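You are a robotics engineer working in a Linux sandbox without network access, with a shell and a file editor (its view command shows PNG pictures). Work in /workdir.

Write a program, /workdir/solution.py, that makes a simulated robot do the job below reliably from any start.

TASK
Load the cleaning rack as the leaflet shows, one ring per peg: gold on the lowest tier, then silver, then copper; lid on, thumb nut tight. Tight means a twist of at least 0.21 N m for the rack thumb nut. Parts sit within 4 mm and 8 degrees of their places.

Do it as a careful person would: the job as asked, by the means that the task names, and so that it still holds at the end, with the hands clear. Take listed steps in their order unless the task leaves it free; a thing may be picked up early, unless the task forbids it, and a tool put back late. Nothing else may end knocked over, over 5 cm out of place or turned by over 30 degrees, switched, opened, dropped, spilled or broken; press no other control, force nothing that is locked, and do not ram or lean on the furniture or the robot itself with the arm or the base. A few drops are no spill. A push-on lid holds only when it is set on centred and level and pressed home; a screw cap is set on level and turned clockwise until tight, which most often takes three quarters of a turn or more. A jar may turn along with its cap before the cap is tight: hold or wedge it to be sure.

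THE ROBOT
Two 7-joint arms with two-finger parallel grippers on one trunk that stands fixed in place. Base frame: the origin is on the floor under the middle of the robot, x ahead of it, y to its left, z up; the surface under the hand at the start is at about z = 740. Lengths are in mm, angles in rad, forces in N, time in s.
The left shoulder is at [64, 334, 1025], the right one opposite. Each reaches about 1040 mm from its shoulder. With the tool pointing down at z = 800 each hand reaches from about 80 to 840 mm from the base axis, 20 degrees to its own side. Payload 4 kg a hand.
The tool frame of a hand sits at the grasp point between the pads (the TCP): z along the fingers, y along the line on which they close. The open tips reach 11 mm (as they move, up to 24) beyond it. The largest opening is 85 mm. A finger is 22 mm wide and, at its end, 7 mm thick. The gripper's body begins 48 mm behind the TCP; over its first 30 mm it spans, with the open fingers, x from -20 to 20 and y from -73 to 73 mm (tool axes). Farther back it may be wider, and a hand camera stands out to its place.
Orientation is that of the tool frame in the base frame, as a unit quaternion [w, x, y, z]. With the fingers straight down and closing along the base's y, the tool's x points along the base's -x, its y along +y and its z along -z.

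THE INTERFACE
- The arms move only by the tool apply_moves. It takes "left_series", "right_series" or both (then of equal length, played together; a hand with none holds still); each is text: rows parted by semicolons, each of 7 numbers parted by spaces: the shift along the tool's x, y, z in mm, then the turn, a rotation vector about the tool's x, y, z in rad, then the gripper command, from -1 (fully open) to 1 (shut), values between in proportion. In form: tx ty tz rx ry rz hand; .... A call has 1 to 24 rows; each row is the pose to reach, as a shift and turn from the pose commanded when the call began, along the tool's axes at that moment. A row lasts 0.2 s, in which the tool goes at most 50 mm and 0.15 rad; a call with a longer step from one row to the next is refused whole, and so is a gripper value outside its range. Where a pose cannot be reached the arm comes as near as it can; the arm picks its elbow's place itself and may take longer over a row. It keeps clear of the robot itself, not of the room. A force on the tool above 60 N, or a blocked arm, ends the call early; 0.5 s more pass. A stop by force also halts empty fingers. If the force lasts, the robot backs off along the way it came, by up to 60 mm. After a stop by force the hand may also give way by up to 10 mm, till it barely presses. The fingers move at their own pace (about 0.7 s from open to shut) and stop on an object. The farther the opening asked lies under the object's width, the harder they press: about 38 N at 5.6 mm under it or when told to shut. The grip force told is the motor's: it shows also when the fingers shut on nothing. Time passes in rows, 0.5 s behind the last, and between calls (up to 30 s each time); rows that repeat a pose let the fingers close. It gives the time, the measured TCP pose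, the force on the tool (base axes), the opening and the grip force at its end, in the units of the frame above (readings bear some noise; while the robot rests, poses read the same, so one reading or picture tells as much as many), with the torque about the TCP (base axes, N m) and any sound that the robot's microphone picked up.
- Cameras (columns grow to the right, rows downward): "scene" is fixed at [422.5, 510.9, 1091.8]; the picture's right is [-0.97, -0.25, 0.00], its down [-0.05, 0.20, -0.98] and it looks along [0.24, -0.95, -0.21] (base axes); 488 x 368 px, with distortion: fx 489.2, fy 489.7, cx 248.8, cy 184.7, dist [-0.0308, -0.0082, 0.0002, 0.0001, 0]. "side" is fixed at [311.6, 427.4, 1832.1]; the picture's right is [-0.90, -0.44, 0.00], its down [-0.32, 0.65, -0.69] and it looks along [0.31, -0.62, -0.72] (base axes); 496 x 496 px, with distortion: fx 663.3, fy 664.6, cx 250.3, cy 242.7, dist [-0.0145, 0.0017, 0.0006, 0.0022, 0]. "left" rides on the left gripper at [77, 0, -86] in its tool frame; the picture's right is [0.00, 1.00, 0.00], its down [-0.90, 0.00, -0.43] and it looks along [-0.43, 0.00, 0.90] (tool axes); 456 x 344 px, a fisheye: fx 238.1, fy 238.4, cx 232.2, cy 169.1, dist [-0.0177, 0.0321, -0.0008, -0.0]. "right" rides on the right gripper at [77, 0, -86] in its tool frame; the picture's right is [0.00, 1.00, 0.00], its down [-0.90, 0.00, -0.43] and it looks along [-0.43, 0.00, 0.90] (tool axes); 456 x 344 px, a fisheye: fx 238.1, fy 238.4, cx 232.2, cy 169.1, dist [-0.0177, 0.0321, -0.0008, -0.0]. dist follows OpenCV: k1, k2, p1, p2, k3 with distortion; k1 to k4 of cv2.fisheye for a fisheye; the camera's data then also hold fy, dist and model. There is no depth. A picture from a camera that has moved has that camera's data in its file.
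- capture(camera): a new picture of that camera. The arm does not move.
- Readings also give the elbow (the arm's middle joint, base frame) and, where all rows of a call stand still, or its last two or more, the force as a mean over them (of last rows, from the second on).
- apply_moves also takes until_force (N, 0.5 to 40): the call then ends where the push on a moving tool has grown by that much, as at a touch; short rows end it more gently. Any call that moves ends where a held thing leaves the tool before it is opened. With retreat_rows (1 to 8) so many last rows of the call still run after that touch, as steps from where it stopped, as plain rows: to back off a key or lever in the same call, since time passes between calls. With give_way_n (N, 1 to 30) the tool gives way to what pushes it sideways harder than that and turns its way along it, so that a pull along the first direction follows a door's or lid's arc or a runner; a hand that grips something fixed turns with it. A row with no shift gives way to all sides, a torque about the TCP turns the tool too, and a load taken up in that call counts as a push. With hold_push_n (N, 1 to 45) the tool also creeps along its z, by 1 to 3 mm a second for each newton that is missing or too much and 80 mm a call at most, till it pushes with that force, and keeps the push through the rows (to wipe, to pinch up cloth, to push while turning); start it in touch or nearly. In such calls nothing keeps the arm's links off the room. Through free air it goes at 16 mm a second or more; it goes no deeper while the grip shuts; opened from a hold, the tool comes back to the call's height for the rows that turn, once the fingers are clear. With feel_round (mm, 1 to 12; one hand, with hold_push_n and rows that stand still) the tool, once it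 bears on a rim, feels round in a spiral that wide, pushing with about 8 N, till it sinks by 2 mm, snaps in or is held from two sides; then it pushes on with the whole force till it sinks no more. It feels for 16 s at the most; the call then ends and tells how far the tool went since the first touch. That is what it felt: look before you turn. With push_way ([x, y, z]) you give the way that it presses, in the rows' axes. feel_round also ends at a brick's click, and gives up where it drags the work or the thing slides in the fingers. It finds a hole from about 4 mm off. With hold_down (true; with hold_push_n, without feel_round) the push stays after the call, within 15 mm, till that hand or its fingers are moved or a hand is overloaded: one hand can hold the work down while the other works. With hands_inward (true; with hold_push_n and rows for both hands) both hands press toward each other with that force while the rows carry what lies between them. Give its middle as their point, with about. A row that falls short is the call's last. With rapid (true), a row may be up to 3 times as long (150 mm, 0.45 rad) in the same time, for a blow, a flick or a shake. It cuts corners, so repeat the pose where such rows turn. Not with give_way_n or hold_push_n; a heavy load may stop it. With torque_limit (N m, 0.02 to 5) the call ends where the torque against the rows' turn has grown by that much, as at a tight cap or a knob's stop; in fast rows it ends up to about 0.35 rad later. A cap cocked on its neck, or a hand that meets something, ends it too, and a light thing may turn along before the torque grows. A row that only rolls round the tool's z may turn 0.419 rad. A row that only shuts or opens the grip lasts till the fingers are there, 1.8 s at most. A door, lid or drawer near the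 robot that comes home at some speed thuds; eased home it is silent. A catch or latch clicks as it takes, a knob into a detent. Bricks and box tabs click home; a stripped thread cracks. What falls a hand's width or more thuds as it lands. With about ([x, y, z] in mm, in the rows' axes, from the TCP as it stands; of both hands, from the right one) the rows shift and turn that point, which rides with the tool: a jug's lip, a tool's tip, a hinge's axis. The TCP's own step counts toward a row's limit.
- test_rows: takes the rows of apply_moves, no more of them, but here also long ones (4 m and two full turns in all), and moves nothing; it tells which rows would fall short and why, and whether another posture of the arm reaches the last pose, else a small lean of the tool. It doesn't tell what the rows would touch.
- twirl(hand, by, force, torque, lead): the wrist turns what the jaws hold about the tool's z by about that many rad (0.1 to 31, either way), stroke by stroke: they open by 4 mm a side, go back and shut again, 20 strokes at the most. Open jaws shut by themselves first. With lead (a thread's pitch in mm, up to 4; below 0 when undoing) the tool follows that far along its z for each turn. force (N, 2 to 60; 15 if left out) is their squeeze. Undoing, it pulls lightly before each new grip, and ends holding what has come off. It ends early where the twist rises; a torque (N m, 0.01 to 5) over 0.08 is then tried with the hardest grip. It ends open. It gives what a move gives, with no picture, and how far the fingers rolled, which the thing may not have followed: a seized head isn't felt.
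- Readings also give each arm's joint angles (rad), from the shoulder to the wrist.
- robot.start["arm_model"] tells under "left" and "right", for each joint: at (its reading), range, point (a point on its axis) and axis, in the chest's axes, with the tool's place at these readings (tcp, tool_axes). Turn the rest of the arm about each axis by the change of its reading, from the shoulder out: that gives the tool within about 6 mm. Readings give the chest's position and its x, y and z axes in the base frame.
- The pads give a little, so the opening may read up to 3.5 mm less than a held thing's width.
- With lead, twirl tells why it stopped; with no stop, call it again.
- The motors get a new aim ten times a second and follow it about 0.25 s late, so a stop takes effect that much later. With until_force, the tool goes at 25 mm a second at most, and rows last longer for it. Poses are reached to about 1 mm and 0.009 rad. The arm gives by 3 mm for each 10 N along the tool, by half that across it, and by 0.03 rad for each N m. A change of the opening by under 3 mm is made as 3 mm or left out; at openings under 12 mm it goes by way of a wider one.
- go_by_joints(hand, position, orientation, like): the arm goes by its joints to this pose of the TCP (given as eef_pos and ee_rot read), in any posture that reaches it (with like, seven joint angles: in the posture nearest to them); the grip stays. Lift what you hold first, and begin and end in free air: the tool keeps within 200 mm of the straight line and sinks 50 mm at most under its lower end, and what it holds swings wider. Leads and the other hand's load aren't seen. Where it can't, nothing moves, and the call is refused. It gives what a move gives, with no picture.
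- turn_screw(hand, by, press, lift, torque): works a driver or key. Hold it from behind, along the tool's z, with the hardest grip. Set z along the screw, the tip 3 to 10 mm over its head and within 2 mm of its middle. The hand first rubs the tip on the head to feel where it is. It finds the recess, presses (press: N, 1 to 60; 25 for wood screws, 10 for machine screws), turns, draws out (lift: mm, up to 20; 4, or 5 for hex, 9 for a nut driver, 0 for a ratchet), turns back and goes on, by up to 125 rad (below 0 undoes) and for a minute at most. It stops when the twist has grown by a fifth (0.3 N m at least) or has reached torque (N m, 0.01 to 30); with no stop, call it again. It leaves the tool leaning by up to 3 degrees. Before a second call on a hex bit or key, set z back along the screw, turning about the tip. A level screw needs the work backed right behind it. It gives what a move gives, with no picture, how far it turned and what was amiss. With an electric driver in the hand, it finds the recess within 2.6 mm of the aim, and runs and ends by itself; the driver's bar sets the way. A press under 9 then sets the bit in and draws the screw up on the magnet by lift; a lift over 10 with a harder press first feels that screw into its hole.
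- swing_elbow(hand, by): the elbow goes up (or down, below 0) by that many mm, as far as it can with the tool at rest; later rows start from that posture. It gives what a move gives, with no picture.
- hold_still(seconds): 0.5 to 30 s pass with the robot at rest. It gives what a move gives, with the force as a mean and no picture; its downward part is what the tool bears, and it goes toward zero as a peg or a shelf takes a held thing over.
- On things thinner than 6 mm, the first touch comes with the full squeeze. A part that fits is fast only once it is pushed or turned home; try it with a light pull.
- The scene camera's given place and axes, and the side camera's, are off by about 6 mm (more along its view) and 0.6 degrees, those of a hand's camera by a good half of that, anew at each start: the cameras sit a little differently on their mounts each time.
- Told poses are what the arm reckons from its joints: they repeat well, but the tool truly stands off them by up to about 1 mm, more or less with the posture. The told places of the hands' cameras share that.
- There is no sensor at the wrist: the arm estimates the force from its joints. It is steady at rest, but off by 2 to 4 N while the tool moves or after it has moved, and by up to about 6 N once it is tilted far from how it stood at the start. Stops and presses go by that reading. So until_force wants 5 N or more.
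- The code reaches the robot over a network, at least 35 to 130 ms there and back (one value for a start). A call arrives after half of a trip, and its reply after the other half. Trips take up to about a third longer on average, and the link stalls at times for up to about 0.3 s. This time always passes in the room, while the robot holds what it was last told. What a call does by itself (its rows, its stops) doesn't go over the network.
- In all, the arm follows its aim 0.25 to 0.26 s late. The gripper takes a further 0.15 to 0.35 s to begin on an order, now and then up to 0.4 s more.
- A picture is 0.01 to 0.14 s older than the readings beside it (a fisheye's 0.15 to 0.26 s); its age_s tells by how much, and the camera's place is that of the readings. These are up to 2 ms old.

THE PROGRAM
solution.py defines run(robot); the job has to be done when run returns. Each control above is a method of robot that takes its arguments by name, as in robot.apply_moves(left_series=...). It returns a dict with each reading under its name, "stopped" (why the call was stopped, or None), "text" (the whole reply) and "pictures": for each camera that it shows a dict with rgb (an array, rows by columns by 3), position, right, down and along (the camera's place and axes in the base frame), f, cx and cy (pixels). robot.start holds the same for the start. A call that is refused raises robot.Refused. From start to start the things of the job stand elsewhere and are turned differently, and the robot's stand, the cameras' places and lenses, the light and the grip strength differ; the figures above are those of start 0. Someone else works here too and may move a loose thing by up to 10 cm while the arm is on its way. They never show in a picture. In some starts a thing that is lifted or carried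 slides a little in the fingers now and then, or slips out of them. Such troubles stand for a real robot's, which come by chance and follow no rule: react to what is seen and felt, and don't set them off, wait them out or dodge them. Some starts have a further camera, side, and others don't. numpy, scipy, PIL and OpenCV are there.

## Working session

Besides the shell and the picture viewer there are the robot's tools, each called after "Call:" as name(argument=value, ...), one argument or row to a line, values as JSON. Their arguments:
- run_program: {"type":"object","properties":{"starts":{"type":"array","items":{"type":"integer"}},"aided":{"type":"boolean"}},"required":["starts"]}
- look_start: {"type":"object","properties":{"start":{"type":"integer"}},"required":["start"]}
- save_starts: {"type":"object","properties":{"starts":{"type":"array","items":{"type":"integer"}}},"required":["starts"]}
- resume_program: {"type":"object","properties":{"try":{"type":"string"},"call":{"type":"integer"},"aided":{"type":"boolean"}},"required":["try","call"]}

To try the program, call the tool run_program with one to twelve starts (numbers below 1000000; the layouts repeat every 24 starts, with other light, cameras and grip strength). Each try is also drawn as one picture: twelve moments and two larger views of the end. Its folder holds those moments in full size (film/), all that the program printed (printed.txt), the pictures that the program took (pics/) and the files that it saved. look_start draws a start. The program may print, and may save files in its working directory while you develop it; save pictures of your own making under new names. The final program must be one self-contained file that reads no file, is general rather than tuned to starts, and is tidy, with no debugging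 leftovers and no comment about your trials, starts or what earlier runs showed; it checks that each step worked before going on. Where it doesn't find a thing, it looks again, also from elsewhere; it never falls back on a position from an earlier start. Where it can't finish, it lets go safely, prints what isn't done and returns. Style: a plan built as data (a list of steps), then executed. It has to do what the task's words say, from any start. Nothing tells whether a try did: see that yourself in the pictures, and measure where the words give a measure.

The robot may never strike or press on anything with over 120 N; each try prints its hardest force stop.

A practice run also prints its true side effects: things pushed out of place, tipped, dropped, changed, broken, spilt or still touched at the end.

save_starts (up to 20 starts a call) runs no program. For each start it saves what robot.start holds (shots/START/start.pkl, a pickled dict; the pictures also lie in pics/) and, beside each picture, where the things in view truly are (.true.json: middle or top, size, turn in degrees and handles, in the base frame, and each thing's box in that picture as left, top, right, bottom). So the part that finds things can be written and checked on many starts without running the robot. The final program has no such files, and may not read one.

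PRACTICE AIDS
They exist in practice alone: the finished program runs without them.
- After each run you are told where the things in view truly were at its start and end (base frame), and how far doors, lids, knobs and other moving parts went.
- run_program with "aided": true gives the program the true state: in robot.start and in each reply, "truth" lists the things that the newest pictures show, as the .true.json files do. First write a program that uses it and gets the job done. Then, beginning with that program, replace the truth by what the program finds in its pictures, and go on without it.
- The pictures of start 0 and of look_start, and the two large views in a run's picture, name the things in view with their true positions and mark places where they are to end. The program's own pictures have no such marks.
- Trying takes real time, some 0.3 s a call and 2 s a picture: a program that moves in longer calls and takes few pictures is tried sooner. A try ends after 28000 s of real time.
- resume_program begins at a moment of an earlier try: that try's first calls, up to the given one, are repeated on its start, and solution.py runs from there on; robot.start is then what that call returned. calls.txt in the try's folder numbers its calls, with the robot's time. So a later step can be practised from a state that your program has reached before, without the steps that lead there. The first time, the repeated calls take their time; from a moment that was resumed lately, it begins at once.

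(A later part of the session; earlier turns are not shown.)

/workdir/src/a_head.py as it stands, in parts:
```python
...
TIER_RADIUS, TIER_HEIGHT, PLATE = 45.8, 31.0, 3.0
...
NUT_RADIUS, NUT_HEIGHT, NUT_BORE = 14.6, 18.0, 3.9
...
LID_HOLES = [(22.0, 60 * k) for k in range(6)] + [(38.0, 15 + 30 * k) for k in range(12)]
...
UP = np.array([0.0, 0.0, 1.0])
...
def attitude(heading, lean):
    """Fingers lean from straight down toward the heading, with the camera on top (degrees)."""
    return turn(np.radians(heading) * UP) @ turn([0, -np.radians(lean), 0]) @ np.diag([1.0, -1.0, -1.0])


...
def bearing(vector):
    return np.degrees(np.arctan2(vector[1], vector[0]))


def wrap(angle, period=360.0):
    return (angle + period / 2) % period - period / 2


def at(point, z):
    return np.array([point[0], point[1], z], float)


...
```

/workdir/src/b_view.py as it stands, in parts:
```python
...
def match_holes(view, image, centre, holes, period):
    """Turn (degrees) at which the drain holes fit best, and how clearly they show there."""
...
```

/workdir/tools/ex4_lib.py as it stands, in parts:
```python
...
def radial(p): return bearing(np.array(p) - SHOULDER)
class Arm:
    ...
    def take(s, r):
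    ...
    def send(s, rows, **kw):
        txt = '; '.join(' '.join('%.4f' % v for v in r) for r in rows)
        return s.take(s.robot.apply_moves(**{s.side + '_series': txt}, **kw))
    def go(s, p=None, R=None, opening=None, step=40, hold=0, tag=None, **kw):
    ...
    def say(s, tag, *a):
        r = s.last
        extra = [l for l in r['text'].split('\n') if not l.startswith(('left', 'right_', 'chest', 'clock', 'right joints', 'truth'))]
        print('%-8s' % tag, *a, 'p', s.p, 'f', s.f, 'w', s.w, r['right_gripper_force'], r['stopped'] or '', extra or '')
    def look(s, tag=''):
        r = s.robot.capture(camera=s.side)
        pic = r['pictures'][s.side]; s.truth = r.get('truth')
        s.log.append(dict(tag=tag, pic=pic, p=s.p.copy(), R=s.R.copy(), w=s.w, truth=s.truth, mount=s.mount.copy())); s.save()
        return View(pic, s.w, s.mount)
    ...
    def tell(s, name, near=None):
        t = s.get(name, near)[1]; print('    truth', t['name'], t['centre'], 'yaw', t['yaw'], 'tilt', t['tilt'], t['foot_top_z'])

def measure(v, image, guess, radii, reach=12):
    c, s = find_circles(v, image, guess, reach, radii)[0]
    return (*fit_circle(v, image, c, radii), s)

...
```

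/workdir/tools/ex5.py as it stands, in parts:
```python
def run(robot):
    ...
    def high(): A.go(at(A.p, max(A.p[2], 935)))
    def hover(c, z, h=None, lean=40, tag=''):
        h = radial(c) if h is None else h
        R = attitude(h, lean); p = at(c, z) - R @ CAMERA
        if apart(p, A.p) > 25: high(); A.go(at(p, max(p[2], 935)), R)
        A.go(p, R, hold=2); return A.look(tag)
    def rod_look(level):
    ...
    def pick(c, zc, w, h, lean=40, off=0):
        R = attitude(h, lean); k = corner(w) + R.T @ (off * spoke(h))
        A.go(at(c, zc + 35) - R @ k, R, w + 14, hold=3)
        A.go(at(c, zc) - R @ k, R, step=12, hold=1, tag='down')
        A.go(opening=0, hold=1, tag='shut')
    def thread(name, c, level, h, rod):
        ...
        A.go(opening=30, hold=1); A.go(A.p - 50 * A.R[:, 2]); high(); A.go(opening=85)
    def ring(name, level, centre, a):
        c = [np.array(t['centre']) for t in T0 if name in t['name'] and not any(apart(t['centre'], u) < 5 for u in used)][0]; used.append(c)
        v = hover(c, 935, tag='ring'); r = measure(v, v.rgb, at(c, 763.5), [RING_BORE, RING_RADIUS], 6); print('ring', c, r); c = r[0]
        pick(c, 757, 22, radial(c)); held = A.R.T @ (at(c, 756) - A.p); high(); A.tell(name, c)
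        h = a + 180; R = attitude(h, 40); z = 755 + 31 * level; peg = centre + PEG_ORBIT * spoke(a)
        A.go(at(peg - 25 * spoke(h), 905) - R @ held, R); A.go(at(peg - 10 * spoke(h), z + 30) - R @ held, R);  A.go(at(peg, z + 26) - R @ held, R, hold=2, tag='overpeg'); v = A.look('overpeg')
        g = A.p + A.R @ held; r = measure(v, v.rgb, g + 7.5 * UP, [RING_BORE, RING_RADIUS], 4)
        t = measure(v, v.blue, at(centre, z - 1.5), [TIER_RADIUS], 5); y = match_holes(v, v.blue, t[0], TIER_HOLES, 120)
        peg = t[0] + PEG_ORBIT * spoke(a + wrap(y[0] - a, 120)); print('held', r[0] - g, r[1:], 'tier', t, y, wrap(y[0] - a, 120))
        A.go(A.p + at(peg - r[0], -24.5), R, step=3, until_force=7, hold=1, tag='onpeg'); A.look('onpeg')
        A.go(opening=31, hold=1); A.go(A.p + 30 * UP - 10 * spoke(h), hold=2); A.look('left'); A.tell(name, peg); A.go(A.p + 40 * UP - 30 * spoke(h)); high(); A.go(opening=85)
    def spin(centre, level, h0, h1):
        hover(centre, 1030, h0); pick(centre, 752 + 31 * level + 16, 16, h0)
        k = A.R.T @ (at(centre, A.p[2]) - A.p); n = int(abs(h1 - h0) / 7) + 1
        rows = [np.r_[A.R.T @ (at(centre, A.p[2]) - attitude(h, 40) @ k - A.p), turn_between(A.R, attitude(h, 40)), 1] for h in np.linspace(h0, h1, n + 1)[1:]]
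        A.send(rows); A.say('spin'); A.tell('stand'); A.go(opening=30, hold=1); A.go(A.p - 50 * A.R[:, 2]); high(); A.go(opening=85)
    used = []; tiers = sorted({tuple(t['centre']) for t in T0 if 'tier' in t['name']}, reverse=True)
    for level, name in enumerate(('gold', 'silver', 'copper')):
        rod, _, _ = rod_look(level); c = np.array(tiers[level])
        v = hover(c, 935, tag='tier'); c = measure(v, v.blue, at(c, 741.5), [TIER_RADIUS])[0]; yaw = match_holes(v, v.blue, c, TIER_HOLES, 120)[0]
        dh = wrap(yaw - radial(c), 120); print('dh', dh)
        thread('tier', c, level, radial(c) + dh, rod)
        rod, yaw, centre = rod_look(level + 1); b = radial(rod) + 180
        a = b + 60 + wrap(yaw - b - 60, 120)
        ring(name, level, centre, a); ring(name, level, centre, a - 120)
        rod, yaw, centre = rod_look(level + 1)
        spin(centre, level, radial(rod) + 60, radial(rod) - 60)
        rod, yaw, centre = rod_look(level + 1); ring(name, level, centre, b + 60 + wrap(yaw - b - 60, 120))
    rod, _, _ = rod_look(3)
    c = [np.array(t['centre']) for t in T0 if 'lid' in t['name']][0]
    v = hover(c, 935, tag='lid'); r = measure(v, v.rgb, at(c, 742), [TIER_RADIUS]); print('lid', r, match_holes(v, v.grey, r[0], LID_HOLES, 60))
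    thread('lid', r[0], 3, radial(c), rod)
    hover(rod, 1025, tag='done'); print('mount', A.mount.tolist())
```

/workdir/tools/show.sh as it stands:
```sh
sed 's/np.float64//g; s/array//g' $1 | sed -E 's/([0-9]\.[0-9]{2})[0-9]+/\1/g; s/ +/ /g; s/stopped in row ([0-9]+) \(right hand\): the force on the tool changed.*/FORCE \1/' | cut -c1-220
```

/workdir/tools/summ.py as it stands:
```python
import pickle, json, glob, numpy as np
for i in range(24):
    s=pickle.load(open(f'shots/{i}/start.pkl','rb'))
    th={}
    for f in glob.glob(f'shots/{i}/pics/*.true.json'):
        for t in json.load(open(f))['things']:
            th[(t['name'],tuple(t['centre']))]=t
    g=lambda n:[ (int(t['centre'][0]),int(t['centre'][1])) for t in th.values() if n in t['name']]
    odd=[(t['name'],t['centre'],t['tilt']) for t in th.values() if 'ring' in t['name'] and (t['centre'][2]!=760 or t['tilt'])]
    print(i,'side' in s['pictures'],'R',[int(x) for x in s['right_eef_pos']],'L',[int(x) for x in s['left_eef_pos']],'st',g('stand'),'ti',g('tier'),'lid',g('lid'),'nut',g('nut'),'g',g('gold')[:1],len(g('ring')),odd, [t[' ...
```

```bash
cd /workdir && python3 tools/summ.py; bash tools/show.sh runs/010_start10/out.txt | head -120; ls runs
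```

```text
0 True R [483, -483, 1054] L [376, 14, 991] st [(784, -378)] ti [(579, -580), (705, -545), (820, -545)] lid [(635, -383)] nut [(568, -275)] g [(640, -178)] 9 [] [740.0]
1 True R [407, -411, 1088] L [376, 4, 1022] st [(732, -424)] ti [(565, -580), (705, -595), (820, -595)] lid [(569, -430)] nut [(832, -380)] g [(640, -228)] 9 [] [740.0]
2 True R [480, -401, 998] L [375, -23, 1053] st [(742, -329)] ti [(555, -467), (689, -506), (820, -495)] lid [(568, -323)] nut [(556, -207)] g [(640, -128)] 9 [] [740.0]
3 True R [542, -521, 990] L [375, 25, 1026] st [(714, -352)] ti [(567, -548), (705, -495), (820, -495)] lid [(585, -341)] nut [(575, -237)] g [(640, -128)] 9 [] [740.0]
4 True R [413, -457, 1091] L [375, -11, 1006] st [(782, -315)] ti [(539, -540), (687, -446), (820, -495)] lid [(538, -312)] nut [(551, -196)] g [(640, -128)] 9 [('plain gold ring', [730.0, -176.0, 756.0], 23)] [740.0]
5 True R [400, -538, 1091] L [454, -71, 1046] st [(690, -449)] ti [(567, -646), (808, -469), (762, -648)] lid [(571, -448)] nut [(566, -236)] g [(640, -228)] 9 [] [740.0]
6 True R [508, -488, 1027] L [375, 20, 1026] st [(725, -393)] ti [(528, -530), (671, -532), (815, -589)] lid [(583, -386)] nut [(829, -292)] g [(640, -178)] 9 [] [740.0]
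7 True R [522, -515, 1032] L [541, -45, 1089] st [(676, -356)] ti [(556, -538), (692, -487), (820, -495)] lid [(539, -341)] nut [(841, -263)] g [(640, -128)] 9 [] [740.0]
8 True R [510, -479, 1017] L [542, 24, 1067] st [(707, -356)] ti [(567, -422), (705, -495), (820, -495)] lid [(542, -263)] nut [(819, -264)] g [(640, -128)] 9 [] [740.0]
9 True R [484, -576, 1011] L [375, -4, 982] st [(757, -442)] ti [(561, -591), (691, -603), (820, -595)] lid [(564, -417)] nut [(550, -308)] g [(640, -228)] 9 [] [740.0]
10 True R [467, -590, 1014] L [375, -14, 1025] st [(722, -375)] ti [(560, -605), (705, -545), (820, -545)] lid [(587, -404)] nut [(547, -273)] g [(640, -178)] 9 [] [740.0]
11 True R [544, -545, 993] L [374, -38, 1040] st [(705, -390)] ti [(545, -495), (691, -529), (820, -545)] lid [(553, -334)] nut [(831, -375)] g [(640, -178)] 9 [] [740.0]
12 True R [470, -609, 1026] L [375, -27, 1090] st [(751, -370)] ti [(573, -506), (697, -534), (820, -545)] lid [(569, -369)] nut [(550, -253)] g [(640, -178)] 9 [] [740.0]
13 True R [403, -503, 1091] L [373, -51, 997] st [(685, -403)] ti [(571, -584), (705, -545), (829, -559)] lid [(544, -221)] nut [(808, -421)] g [(640, -178)] 9 [] [740.0]
14 True R [459, -427, 1047] L [540, 55, 1088] st [(765, -343)] ti [(564, -518), (698, -538), (820, -504)] lid [(553, -347)] nut [(541, -225)] g [(640, -128)] 9 [] [740.0]
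15 True R [551, -510, 997] L [376, 13, 1009] st [(743, -402)] ti [(558, -532), (690, -552), (820, -545)] lid [(558, -380)] nut [(528, -172)] g [(640, -178)] 9 [] [740.0]
16 True R [489, -444, 1056] L [376, -3, 1038] st [(750, -380)] ti [(570, -593), (704, -528), (820, -545)] lid [(566, -438)] nut [(542, -268)] g [(640, -178)] 9 [] [740.0]
17 True R [524, -539, 988] L [376, -11, 1047] st [(693, -359)] ti [(672, -528), (819, -354), (805, -534)] lid [(568, -351)] nut [(559, -203)] g [(640, -128)] 9 [] [740.0]
18 True R [377, -528, 1039] L [376, -12, 1033] st [(770, -440)] ti [(563, -563), (705, -595), (820, -595)] lid [(555, -417)] nut [(532, -262)] g [(640, -228)] 9 [] [740.0]
19 True R [426, -459, 1085] L [375, -6, 1052] st [(741, -376)] ti [(572, -550), (702, -529), (820, -545)] lid [(564, -411)] nut [(841, -240)] g [(640, -178)] 9 [] [740.0]
20 True R [374, -558, 1070] L [374, -43, 1076] st [(773, -447)] ti [(576, -622), (705, -595), (820, -595)] lid [(633, -448)] nut [(552, -276)] g [(640, -228)] 9 [] [740.0]
21 True R [488, -570, 992] L [376, 13, 1038] st [(763, -345)] ti [(583, -482), (705, -495), (820, -495)] lid [(532, -122)] nut [(651, -307)] g [(639, -128)] 9 [] [740.0]
22 True R [483, -576, 1056] L [375, 11, 1028] st [(771, -347)] ti [(554, -510), (682, -507), (813, -519)] lid [(585, -378)] nut [(532, -201)] g [(640, -128)] 9 [] [740.0]
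23 True R [523, -514, 1034] L [376, 0, 990] st [(775, -344)] ti [(552, -505), (699, -497), (820, -495)] lid [(653, -348)] nut [(577, -248)] g [(640, -128)] 9 [] [740.0]
mount [ 0.77 -1.35 4.7 ] [-0.15 0.12 0.17] [ 560.66 -603.9 ] [ 0.02 0.09 -0.01 0.06 0. -0.2 -0.15 -0.1 0.15 0.13]
rack 0 (([ 722.52, -374.08, 751.5 ]), (-0.66), 0.72, 0.78) None tip (([ 722.12, -374.27, 873. ]), (-0.27), 0.64, 0.66)
 truth cleaning rack stand [722.0, -375.0, 807.0] yaw -140.0 tilt 0 [740.0, 874.0]
dh 5.23
down dt 1.3 n 4 err [-0.18 0.52 0.08] [-0.01 -0.09 0.22] p [ 812.7 -542.5 779.9] f [2.1 0.8 0.5] w 30.1 0.1 
shut dt 1.4 n 2 err [-0.4 -0.5 0.1] [-0.15 0.38 -0.17] p [ 812.3 -543. 780. ] f [ 2.1 -0.7 0.9] w 16.3 25.1 
over dt 1.2 n 3 err [-0.16 -0.82 -0.24] [ 0.09 -0.34 -0.15] p [ 714.7 -374.6 918.8] f [2.5 0.1 2. ] w 16.3 24.7 
rim (([ 722.3 , -373.71, 880.22]), (0.57), 0.94, 0.93) off [ -0.22 0.37 128.72]
enter dt 3.6 n 15 err [ 0.08 -0.13 0. ] [ 0.38 -0.13 0.08] p [ 715. -375.1 904.8] f [ 1.2 0.2 -0.1] w 16.3 24.2 
slide dt 5.8 n 24 err [-0.2 0. 4.04] [ 0.1 0.24 -0.14] p [ 714.8 -375.1 792.1] f [1.8 0. 1.6] w 16.3 25.0 FORCE 24
bottom [ 722.63 -375.4 752.09]
 truth peg tier [722.0, -376.0, 768.0] yaw -33.0 tilt 0 [752.0, 783.0]
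 truth cleaning rack stand [722.0, -375.0, 807.0] yaw -140.0 tilt 0 [740.0, 874.0]
rack 1 (([ 722.42, -374.35, 753.5 ]), (0.40), 0.98, 0.98) ((116.90), 0.79) tip (([ 722.19, -374.6 , 873. ]), (0.37), 0.61, 0.77)
 truth cleaning rack stand [722.0, -375.0, 807.0] yaw -140.0 tilt 0 [740.0, 874.0]
ring [ 640. -178. 760.] (([ 639.94, -177.13, 763.5 ]), (0.15), 0.9, 0.97)
down dt 1.4 n 4 err [ 0.26 0.8 -0.54] [ 0.28 0.28 -0.26] p [ 633.3 -178.2 782.1] f [ 0.2 -0.8 1.4] w 36.5 0.0 
shut dt 1.4 n 2 err [ 0. -0.3 1.1] [-0.01 0.11 -0.01] p [ 633.3 -178.5 783.2] f [ 0.3 -0.5 2.3] w 22.1 25.3 
 truth plain gold ring [640.0, -178.0, 760.0] yaw -90.0 tilt 0 [756.0, 764.0]
overpeg dt 2.0 n 3 err [ 0. -1.53 -0.14] [ 0.11 -0.16 -0.01] p [ 701.5 -407.1 808.1] f [2. 0.3 0.5] w 22.1 24.3 
held [-0.19 0.82 7.5 ] ((0.73), 0.68, 0.88) tier (([ 722.85, -374.35, 753.5 ]), (0.51), 0.82, 0.83) ((116.92), 0.83) 0.02
onpeg dt 2.7 n 10 err [-0.02 0.36 0.5 ] [ 0.09 -0.19 0.04] p [ 702.2 -406. 784.1] f [ 0.6 -0.6 0.5] w 22.1 24.5 
 truth plain gold ring [706.0, -402.0, 759.0] yaw -48.0 tilt 0 [755.0, 763.0]
ring [ 695. -282. 760.] (([ 695. , -281.24, 763.5 ]), (0.18), 0.93, 0.95)
down dt 1.4 n 4 err [ 0.13 -0.17 0.56] [0. 0.03 0.25] p [ 688. -282. 783.2] f [ 2.1 0.4 -0.6] w 36.5 0.1 
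shut dt 1.6 n 2 err [0. 0. 0.] [ 0.04 -0. -0.11] p [ 688. -282. 783.2] f [ 2.1 0.3 -0.4] w 22.1 24.3 
 truth plain gold ring [695.0, -282.0, 760.0] yaw -90.0 tilt 0 [756.0, 764.0]
overpeg dt 1.2 n 3 err [-0.3 0.1 0.2] [-0.1 0.02 -0.12] p [ 704.8 -340.4 808.4] f [0.4 0.1 0.3] w 22.1 24.9 
held [0.14 0.98 7.5 ] ((0.14), 0.87, 0.86) tier (([ 722.67, -374.58, 753.5 ]), (0.55), 0.80, 0.78) ((116.84), 0.82) -0.05
onpeg dt 2.7 n 10 err [-0.08 0.06 -0.2 ] [ 0.15 -0.17 0.07] p [ 705.2 -341.6 783.7] f [-0.4 0.4 1.2] w 22.1 24.9 
 truth plain gold ring [708.0, -348.0, 759.0] yaw -156.0 tilt 0 [755.0, 763.0]
rack 1 (([ 722.7 , -374.53, 753.5 ]), (0.39), 0.96, 0.95) ((116.91), 0.78) tip (([ 722.01, -374.79, 873. ]), (0.36), 0.78, 0.75)
 truth cleaning rack stand [722.0, -375.0, 807.0] yaw -140.0 tilt 0 [740.0, 874.0]
down dt 1.4 n 4 err [-0.37 1.02 -0.02] [-0.14 -0.02 -0.26] p [ 718.3 -379.6 793.8] f [ 1.7 -2.4 0.8] w 30.4 0.0 
shut dt 1.6 n 2 err [ 0.2 -0.3 -0.1] [0.4 0.13 0.25] p [ 718.5 -379.9 793.7] f [ 1.4 -1.6 0.1] w 16.0 24.5 
spin p [ 719.9 -369.6 793.8] f [-2.2 -1.5 0.6] w 16.0 25.6 
 truth cleaning rack stand [722.0, -375.0, 807.0] yaw -140.0 tilt 0 [740.0, 874.0]
rack 1 (([ 722.33, -373.69, 753.5 ]), (0.55), 0.92, 0.92) ((116.29), 0.79) tip (([ 721.85, -374.77, 873. ]), (0.30), 0.76, 0.74)
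 truth cleaning rack stand [722.0, -375.0, 807.0] yaw -140.0 tilt 0 [740.0, 874.0]
ring [ 750. -230. 760.] (([ 750.05, -228.74, 763.5 ]), (0.26), 0.97, 0.96)
down dt 1.3 n 4 err [-0.18 0.52 0.16] [ 0.14 0.11 -0.04] p [ 742.8 -229.3 782.8] f [2. 0. 1.2] w 36.5 0.1 
shut dt 1.4 n 2 err [ 0.1 -0.5 0.1] [0. 0. 0.] p [ 742.9 -229.8 782.9] f [ 2.3 -1.1 0.8] w 22.1 24.6 
 truth plain gold ring [750.0, -230.0, 760.0] yaw -90.0 tilt 0 [756.0, 764.0]
overpeg dt 0.7 n 6 err [ 9.33 61.2 125.39] [-12.8 0.02 15.31] p [ 710.4 -344.2 933.3] f [ 1.1 -1. -0.7] w 22.1 25.3 ['right hand out of reach, approached as far as the arm can: row 1 (row 1: joint 7 at its end (1 is at t
held [-0.84 0.88 7.5 ] ((0.08), 0.85, 0.85) tier (([ 721.77, -374.13, 753.5 ]), (0.47), 0.84, 0.60) ((116.27), 0.52) -0.02
onpeg dt 1.1 n 24 err [10.73 60.7 24.5 ] [-12.8 0.02 15.31] p [ 710.3 -344.3 933.3] f [1. 0.2 0.5] w 22.1 25.1 ['right hand out of reach, approached as far as the arm can: row 2 (row 2: joint 7 at its end (1 is at the sh
 truth plain gold ring [709.0, -348.0, 759.0] yaw -168.0 tilt 0 [755.0, 763.0]
rack 1 (([ 722.32, -373.47, 753.5 ]), (0.49), 0.92, 0.93) ((116.29), 0.79) tip (([ 722.4 , -374.71, 873. ]), (0.52), 0.66, 0.72)
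 truth cleaning rack stand [722.0, -375.0, 807.0] yaw -140.0 tilt 0 [740.0, 874.0]
dh -17.09
down dt 1.4 n 4 err [-0.05 -0.29 -0.52] [0.18 0.17 0.18] p [ 698.7 -540.3 779.3] f [1.7 1.2 0.4] w 29.4 0.1 
shut dt 1.3 n 2 err [ 0. -0.1 -0.1] [-0.39 -0.09 -0.41] p [ 698.7 -540.4 779.2] f [ 0.9 -0.5 0.2] w 16.3 24.9 
over dt 1.2 n 3 err [ 0.37 -0.47 -0.11] [ 0.24 0.13 -0.14] p [ 715.7 -375.3 918.1] f [ 0.8 -1.6 2. ] w 16.3 24.6 
rim (([ 723.76, -374.06, 880.41]), (0.78), 0.89, 0.93) off [1.36 0.66 7.41]
enter dt 3.8 n 15 err [-0.04 0.56 0.3 ] [-0.27 -0.22 -0.09] p [ 714.3 -375.4 904.4] f [2. 0.7 1.3] w 16.3 25.1 
slide dt 4.2 n 18 err [0. 0.3 3.86] [0.13 0.27 0.18] p [ 714.3 -375.1 822.1] f [ 0. -0.4 4.2] w 16.3 24.3 
bottom [ 721.57 -374.85 782.93]
 truth peg tier [722.0, -375.0, 799.0] yaw -33.0 tilt 1 [782.0, 815.0]
 truth cleaning rack stand [722.0, -375.0, 807.0] yaw -140.0 tilt 0 [740.0, 874.0]
rack 2 (([ 722.4 , -374.15, 784.5 ]), (0.40), 1.0, 0.97) ((116.20), 0.45) tip (([ 722.24, -374.67, 873. ]), (0.25), 0.82, 0.82)
 truth cleaning rack stand [722.0, -375.0, 807.0] yaw -140.0 tilt 0 [740.0, 874.0]
ring [ 640. -230. 760.] (([ 640.01, -229.43, 763.5 ]), (0.18), 0.95, 0.96)
down dt 1.4 n 4 err [-0.47 0.5 -0.34] [ 0.32 -0.07 -0.37] p [ 632.5 -230.2 782.3] f [ 1.9 -1.7 1. ] w 35.8 0.0 
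shut dt 1.3 n 2 err [ 0. -0.2 0.1] [-0.15 -0.01 0.07] p [ 632.5 -230.4 782.4] f [ 2. -2.7 0.4] w 22.1 24.9 
 truth plain silver ring [640.0, -230.0, 760.0] yaw -90.0 tilt 0 [756.0, 764.0]
overpeg dt 0.8 n 5 err [-34.5 53.1 93.41] [-11.29 0.09 13.67] p [ 666.1 -352.9 931.8] f [ 1.6 -0.4 -0.6] w 22.1 24.9 ['right hand out of reach, approached as far as the arm can: row 1 (row 1: joint 7 at its end (1 is at 
held [-0.45 1.6 7.5 ] ((-0.05), 0.89, 0.77) tier (([ 722.09, -374.56, 784.5 ]), (0.64), 0.95, 0.91) ((116.39), 0.41) 0.19
onpeg dt 1.1 n 24 err [-33.72 52.77 23.7 ] [-11.29 0.09 13.67] p [ 665.5 -353.7 931. ] f [1.6 0. 0.1] w 22.1 24.5 ['right hand out of reach, approached as far as the arm can: row 2 (row 2: joint 7 at its end (1 is at the
 truth plain silver ring [616.0, -342.0, 744.0] yaw -51.0 tilt 0 [740.0, 748.0]
ring [ 695. -178. 760.] (([ 694.99, -177.22, 763.5 ]), (0.14), 1.0, 0.96)
down dt 1.4 n 4 err [-0.95 0.54 -0.54] [ 0.06 -0.19 -0.24] p [ 687.1 -178.4 782.1] f [-0.3 -0.5 -0.6] w 35.8 0.1 
shut dt 1.3 n 2 err [ 0.5 -0.3 0.1] [0. 0. 0.] p [ 687.6 -178.7 782.2] f [ 0. -0.7 -1.9] w 22.1 25.1 
 truth plain silver ring [695.0, -178.0, 760.0] yaw -90.0 tilt 0 [756.0, 764.0]
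overpeg dt 1.1 n 3 err [ 0.57 -0.83 -0.08] [ 0.21 -0.14 -0.16] p [ 706.2 -340.2 838.1] f [0. 0.6 2.2] w 22.1 25.0 
held [0.29 1.81 7.5 ] ((0.21), 0.87, 0.83) tier (([ 722.39, -374.32, 784.5 ]), (0.64), 0.92, 0.90) ((116.39), 0.64) 0.19
onpeg dt 2.8 n 10 err [-0.12 0.07 -0.3 ] [-0.11 -0.19 0.26] p [ 705.1 -341.4 813.3] f [-0.7 0.9 1.5] w 22.1 24.2 
 truth plain silver ring [708.0, -348.0, 790.0] yaw -168.0 tilt 0 [786.0, 794.0]
rack 2 (([ 722.58, -374.04, 784.5 ]), (0.38), 0.98, 0.97) ((116.37), 0.35) tip (([ 722.71, -374.79, 873. ]), (0.51), 0.61, 0.70)
 truth cleaning rack stand [722.0, -375.0, 807.0] yaw -140.0 tilt 0 [740.0, 874.0]
down dt 0.8 n 9 err [ 0.75 2.92 87.38] [-15.61 0.06 18.15] p [ 719.3 -377.2 912.2] f [ 0.6 -1.4 1.1] w 30.4 0.0 ['right hand out of reach, approached as far as the arm can: row 1 (row 1: joint 7 at its end (1 is at the s
shut dt 1.6 n 2 err [-0.1 0. 0. ] [0. 0. 0.] p [ 719.2 -377.2 912.2] f [ 0.7 -1.4 1.1] w 0.0 20.2 
003_start4
004_start0
005_start0
006_start4
007_start4
008_start13
008_start15
008_start5
008_start7
009_start3
010_start10
```

View /workdir/start0/pics/000_side.png

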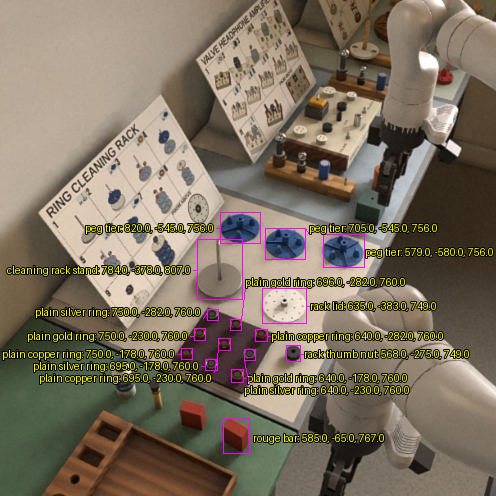

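```bash
cd /workdir && grep -m2 "out of reach" runs/010_start10/out.txt | cut -c1-900; head -c 1500 runs/010_start10/calls.txt; python3 - <<'E'
import pickle
s=pickle.load(open('shots/10/start.pkl','rb'))
print(s.keys())
import pprint
pprint.pprint(s['arm_model']['right'],width=200)
print(s['text'][:3000])
E
```

```text
overpeg  dt 0.7 n 6 err [  9.33  61.2  125.39] [-12.8    0.02  15.31] p [ 710.4 -344.2  933.3] f [ 1.1 -1.  -0.7] w 22.1 25.3  ['right hand out of reach, approached as far as the arm can: row 1 (row 1: joint 7 at its end (1 is at the shoulder); short by 35.0 mm and 0.087 rad)']
onpeg    dt 1.1 n 24 err [10.73 60.7  24.5 ] [-12.8    0.02  15.31] p [ 710.3 -344.3  933.3] f [1.  0.2 0.5] w 22.1 25.1  ['right hand out of reach, approached as far as the arm can: row 2 (row 2: joint 7 at its end (1 is at the shoulder); short by 5.0 mm and 0.035 rad)']
1 3.2 s apply_moves
2 6.3 s apply_moves
3 8.1 s apply_moves
4 8.2 s capture
5 10.4 s apply_moves
6 10.4 s capture
7 12.0 s apply_moves
8 12.1 s capture
9 15.0 s apply_moves
10 15.1 s capture
11 19.6 s apply_moves
12 19.7 s capture
13 22.5 s apply_moves
14 22.6 s capture
15 23.8 s apply_moves
16 26.0 s apply_moves
17 27.1 s apply_moves
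18 27.2 s capture
19 28.2 s apply_moves
20 29.8 s apply_moves
21 31.4 s apply_moves
22 31.4 s capture
23 32.9 s apply_moves
24 34.2 s apply_moves
25 35.6 s apply_moves
26 37.1 s apply_moves
27 38.7 s apply_moves
28 39.9 s apply_moves
29 39.9 s capture
30 43.5 s apply_moves
31 43.6 s capture
32 49.3 s apply_moves
33 49.4 s capture
34 50.8 s apply_moves
35 51.7 s apply_moves
36 53.7 s apply_moves
37 56.4 s apply_moves
38 57.2 s apply_moves
39 58.1 s apply_moves
40 59.3 s apply_moves
41 59.4 s capture
42 60.2 s apply_moves
43 62.1 s apply_moves
44 63.7 s apply_moves
45 63.8 s capture
46 65.2 s apply_moves
47 66.6 s apply_moves
48 68.0 s apply_moves
49 70.1 s apply_moves
50 73.1 s apply_moves
51 74.8 s apply_moves
52 76.8 s apply_moves
53 76.9 s capture
54 79.5 s apply_moves
55 79.5 s capture
56 80.9 s apply_moves
57 82.1 s apply_moves
58 82.2 s capture
59 83.2 s apply_moves
60 84.4 s apply_moves
61 85.9 s apply_moves
62 86.7 s apply_moves
63 89.6 s apply_moves
64 91.9 s apply_moves
65 92.0 s capture
66 93.3 s apply_moves
67 94.7 s apply_moves
68 96.3 s apply_moves
69 98.4 s apply_moves
70 104.3 s apply_moves
71 105.7 s apply_moves
72 106.9 s apply_dict_keys(['stopped', 'text', 'clock', 'left_eef_pos', 'left_ee_rot', 'left_contact_force', 'left_moment', 'left_gripper_width', 'left_gripper_force', 'left_joint angles', 'left_elbow', 'right_eef_pos', 'right_ee_rot', 'right_contact_force', 'right_moment', 'right_gripper_width', 'right_gripper_force', 'right_joint angles', 'right_elbow', 'chest position', 'chest axes', 'pictures', 'arm_model'])
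{'at': [-0.27821, 0.45658, 0.46094, 1.40604, -0.20403, 1.3254, -2.39459],
 'axis': [[0.0, 0.0, 1.0], [0.2747, 0.9615, 0.0], [-0.424, 0.1211, -0.8975], [0.6298, 0.7516, -0.1961], [-0.7115, 0.6595, 0.2424], [0.6799, 0.7333, 0.0006], [-0.0007, -0.0001, 1.0]],
 'point': [[60.0, -330.0, -128.4], [58.5, -335.2, 0.0], [146.0, -366.8, 188.8], [239.2, -387.5, 376.4], [391.5, -520.1, 324.6], [467.0, -589.9, 298.9], [467.2, -589.7, 131.5]],
 'range': [[-3.05433, 3.05433], [-2.19911, 2.19911], [-3.05433, 3.05433], [0.03491, 2.53073], [-3.05433, 3.05433], [-2.04204, 2.04204], [-3.05433, 3.05433]],
 'slides': [False, False, False, False, False, False, False],
 'tcp': [467.3, -589.7, -10.6],
 'tool_axes': [[-1.0, 0.0005, -0.0007], [0.0005, 1.0, 0.0001], [0.0007, 0.0001, -1.0]]}
clock: 0.0
left_eef_pos: [375.9, -14.7, 1025.7]
left_ee_rot: [0.0, 0.001, 1.0, 0.0]
left_contact_force: [0.0, 0.0, 0.0]
left_moment: [0.0, 0.0, 0.0]
left_gripper_width: 85.1
left_gripper_force: 0.0
left_joint angles: [0.576, 0.428, -0.384, 1.412, 0.161, 1.332, 2.175]
left_elbow: [208.1, 240.9, 1409.0]
right_eef_pos: [467.0, -590.0, 1014.3]
right_ee_rot: [0.0, 0.001, 1.0, 0.0]
right_contact_force: [0.0, 0.0, 0.0]
right_moment: [0.0, 0.0, 0.0]
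right_gripper_width: 85.1
right_gripper_force: 0.0
right_joint angles: [-0.278, 0.457, 0.461, 1.407, -0.204, 1.325, -2.395]
right_elbow: [238.9, -388.0, 1401.0]
chest position: [0.0, -0.0, 1024.7]
chest axes: [[1.0, -0.0004, 0.0], [0.0004, 1.0, 0.0], [0.0, 0.0, 1.0]]
```

```bash
cd /workdir && python3 - <<'E'
s=open('tools/ex4_lib.py').read()
s=s.replace("""        return s.take(s.robot.apply_moves(**{s.side + '_series': txt}, **kw))""","""        r = s.take(s.robot.apply_moves(**{s.side + '_series': txt}, **kw)); s.trace(); return r
    def trace(s):
        with open('joints.txt', 'a') as f:
            print('%6.1f' % s.last['clock'], s.p.round(0), 'h %4.0f' % wrap(bearing(s.R[:, 0]) - radial(s.p)), 'q', np.degrees(s.q).round(0), 'el', np.round(s.last['right_elbow']), 'f', s.f, 'm', s.m, file=f)""")
s=s.replace("'f', s.f, 'w'","'f', s.f, 'm', s.m, 'w'")
open('tools/ex4_lib.py','w').write(s)
s=open('tools/ex5.py').read()
i=s.index("    def ring(name")
s=s[:i]+'''    tiers = sorted({tuple(t['centre']) for t in T0 if 'tier' in t['name']}, reverse=True)
    for level in range(3):
        rod, _, _ = rod_look(level); c = np.array(tiers[level])
        v = hover(c, 935, tag='tier'); c = measure(v, v.blue, at(c, 741.5), [TIER_RADIUS])[0]
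        thread('tier', c, level, radial(c), rod)
    rod, _, _ = rod_look(3)
    c = [np.array(t['centre']) for t in T0 if 'lid' in t['name']][0]
    v = hover(c, 935, tag='lid'); r = measure(v, v.rgb, at(c, 742), [TIER_RADIUS]); print('lid', r, match_holes(v, v.grey, r[0], LID_HOLES, 60))
    thread('lid', r[0], 3, radial(c), rod)
    v = hover(rod, 1025, tag='done'); print('mount', A.mount.tolist())
    rod = measure(v, v.rgb, at(rod, 873), [3.3], 3); print('rod', rod); rod = rod[0]
    c = [np.array(t['centre']) for t in T0 if 'nut' in t['name']][0]
    v = hover(c, 935, tag='nut'); r = measure(v, v.rgb, at(c, 757), [NUT_RADIUS]); print('nut', r, c); c = r[0]
    pick(c, 745, 29, radial(c)); held = A.R.T @ (at(c, 740) - A.p)
    R = attitude(radial(rod) + 60, 40)
    high(); A.go(at(rod, 895) - R @ held, R); A.go(at(rod, 879) - R @ held, R, hold=2, tag='over')
    v = A.look('over'); g = A.p + A.R @ held
    rim = measure(v, v.rgb, g + 17 * UP, [NUT_RADIUS], 5); bore = measure(v, v.rgb, g + 18 * UP, [NUT_BORE], 4); print('rim', rim, bore, 'off', rim[0] - rod)
    A.go(A.p + at(rod - rim[0], -20), R, step=1, until_force=6, tag='enter'); A.look('in'); print('bottom', A.p + A.R @ held, 'held', held.tolist(), 'rod', rod.tolist()); A.tell('nut'); A.tell('stand')
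'''
open('tools/ex6.py','w').write(s)
E
cat src/a_head.py src/b_view.py tools/ex4_lib.py tools/ex6.py > solution.py
```

```text
(no output)
```

Call:
run_program(
  starts=[10],
  aided=true,
)

```text
start 10: the program ran to its end; ended at 173 s after 124 calls; force stops 0; side effects: rr knob is still touched; picture: runs/011_start10/film.png
truly, at the start (base frame, mm): cleaning rack stand middle [722.0, -375.0, 807.0], turned -140.0 degrees; peg tier middle [560.0, -605.0, 756.0], turned 54.0 degrees; plain gold ring middle [640.0, -178.0, 760.0], turned -90.0 degrees; plain gold ring middle [695.0, -282.0, 760.0], turned -90.0 degrees; plain gold ring middle [750.0, -230.0, 760.0], turned -90.0 degrees; peg tier middle [705.0, -545.0, 756.0], turned -65.0 degrees; plain silver ring middle [640.0, -230.0, 760.0], turned -90.0 degrees; plain silver ring middle [695.0, -178.0, 760.0], turned -90.0 degrees; plain silver ring middle [750.0, -282.0, 760.0], turned -90.0 degrees; peg tier middle [820.0, -545.0, 756.0], turned -40.0 degrees; plain copper ring middle [640.0, -282.0, 760.0], turned -90.0 degrees; plain copper ring middle [695.0, -230.0, 760.0], turned -90.0 degrees; plain copper ring middle [750.0, -178.0, 760.0], turned -90.0 degrees; rack lid middle [587.0, -404.0, 749.0], turned -96.0 degrees; rack thumb nut middle [547.0, -273.0, 749.0], turned -131.0 degrees; transformer cover middle [565.0, -720.0, 766.0], turned -90.0 degrees
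truly, at the end (base frame, mm): cleaning rack stand middle [722.0, -375.0, 807.0], turned -140.0 degrees; peg tier middle [722.0, -375.0, 829.0], turned 79.0 degrees; plain gold ring middle [640.0, -178.0, 760.0], turned -90.0 degrees; plain gold ring middle [695.0, -282.0, 760.0], turned -90.0 degrees; plain gold ring middle [750.0, -230.0, 760.0], turned -90.0 degrees; peg tier middle [722.0, -375.0, 798.0], turned -50.0 degrees; plain silver ring middle [640.0, -230.0, 760.0], turned -90.0 degrees; plain silver ring middle [695.0, -178.0, 760.0], turned -90.0 degrees; plain silver ring middle [750.0, -282.0, 760.0], turned -90.0 degrees; peg tier middle [722.0, -375.0, 767.0], turned -28.0 degrees; plain copper ring middle [640.0, -282.0, 760.0], turned -90.0 degrees; plain copper ring middle [695.0, -230.0, 760.0], turned -90.0 degrees; plain copper ring middle [750.0, -178.0, 760.0], turned -90.0 degrees; rack lid middle [722.0, -375.0, 853.0], turned -92.0 degrees; rack thumb nut middle [722.0, -375.0, 878.0], turned -82.0 degrees; rack leaflet middle [996.0, -374.0, 873.0], turned -91.0 degrees
```

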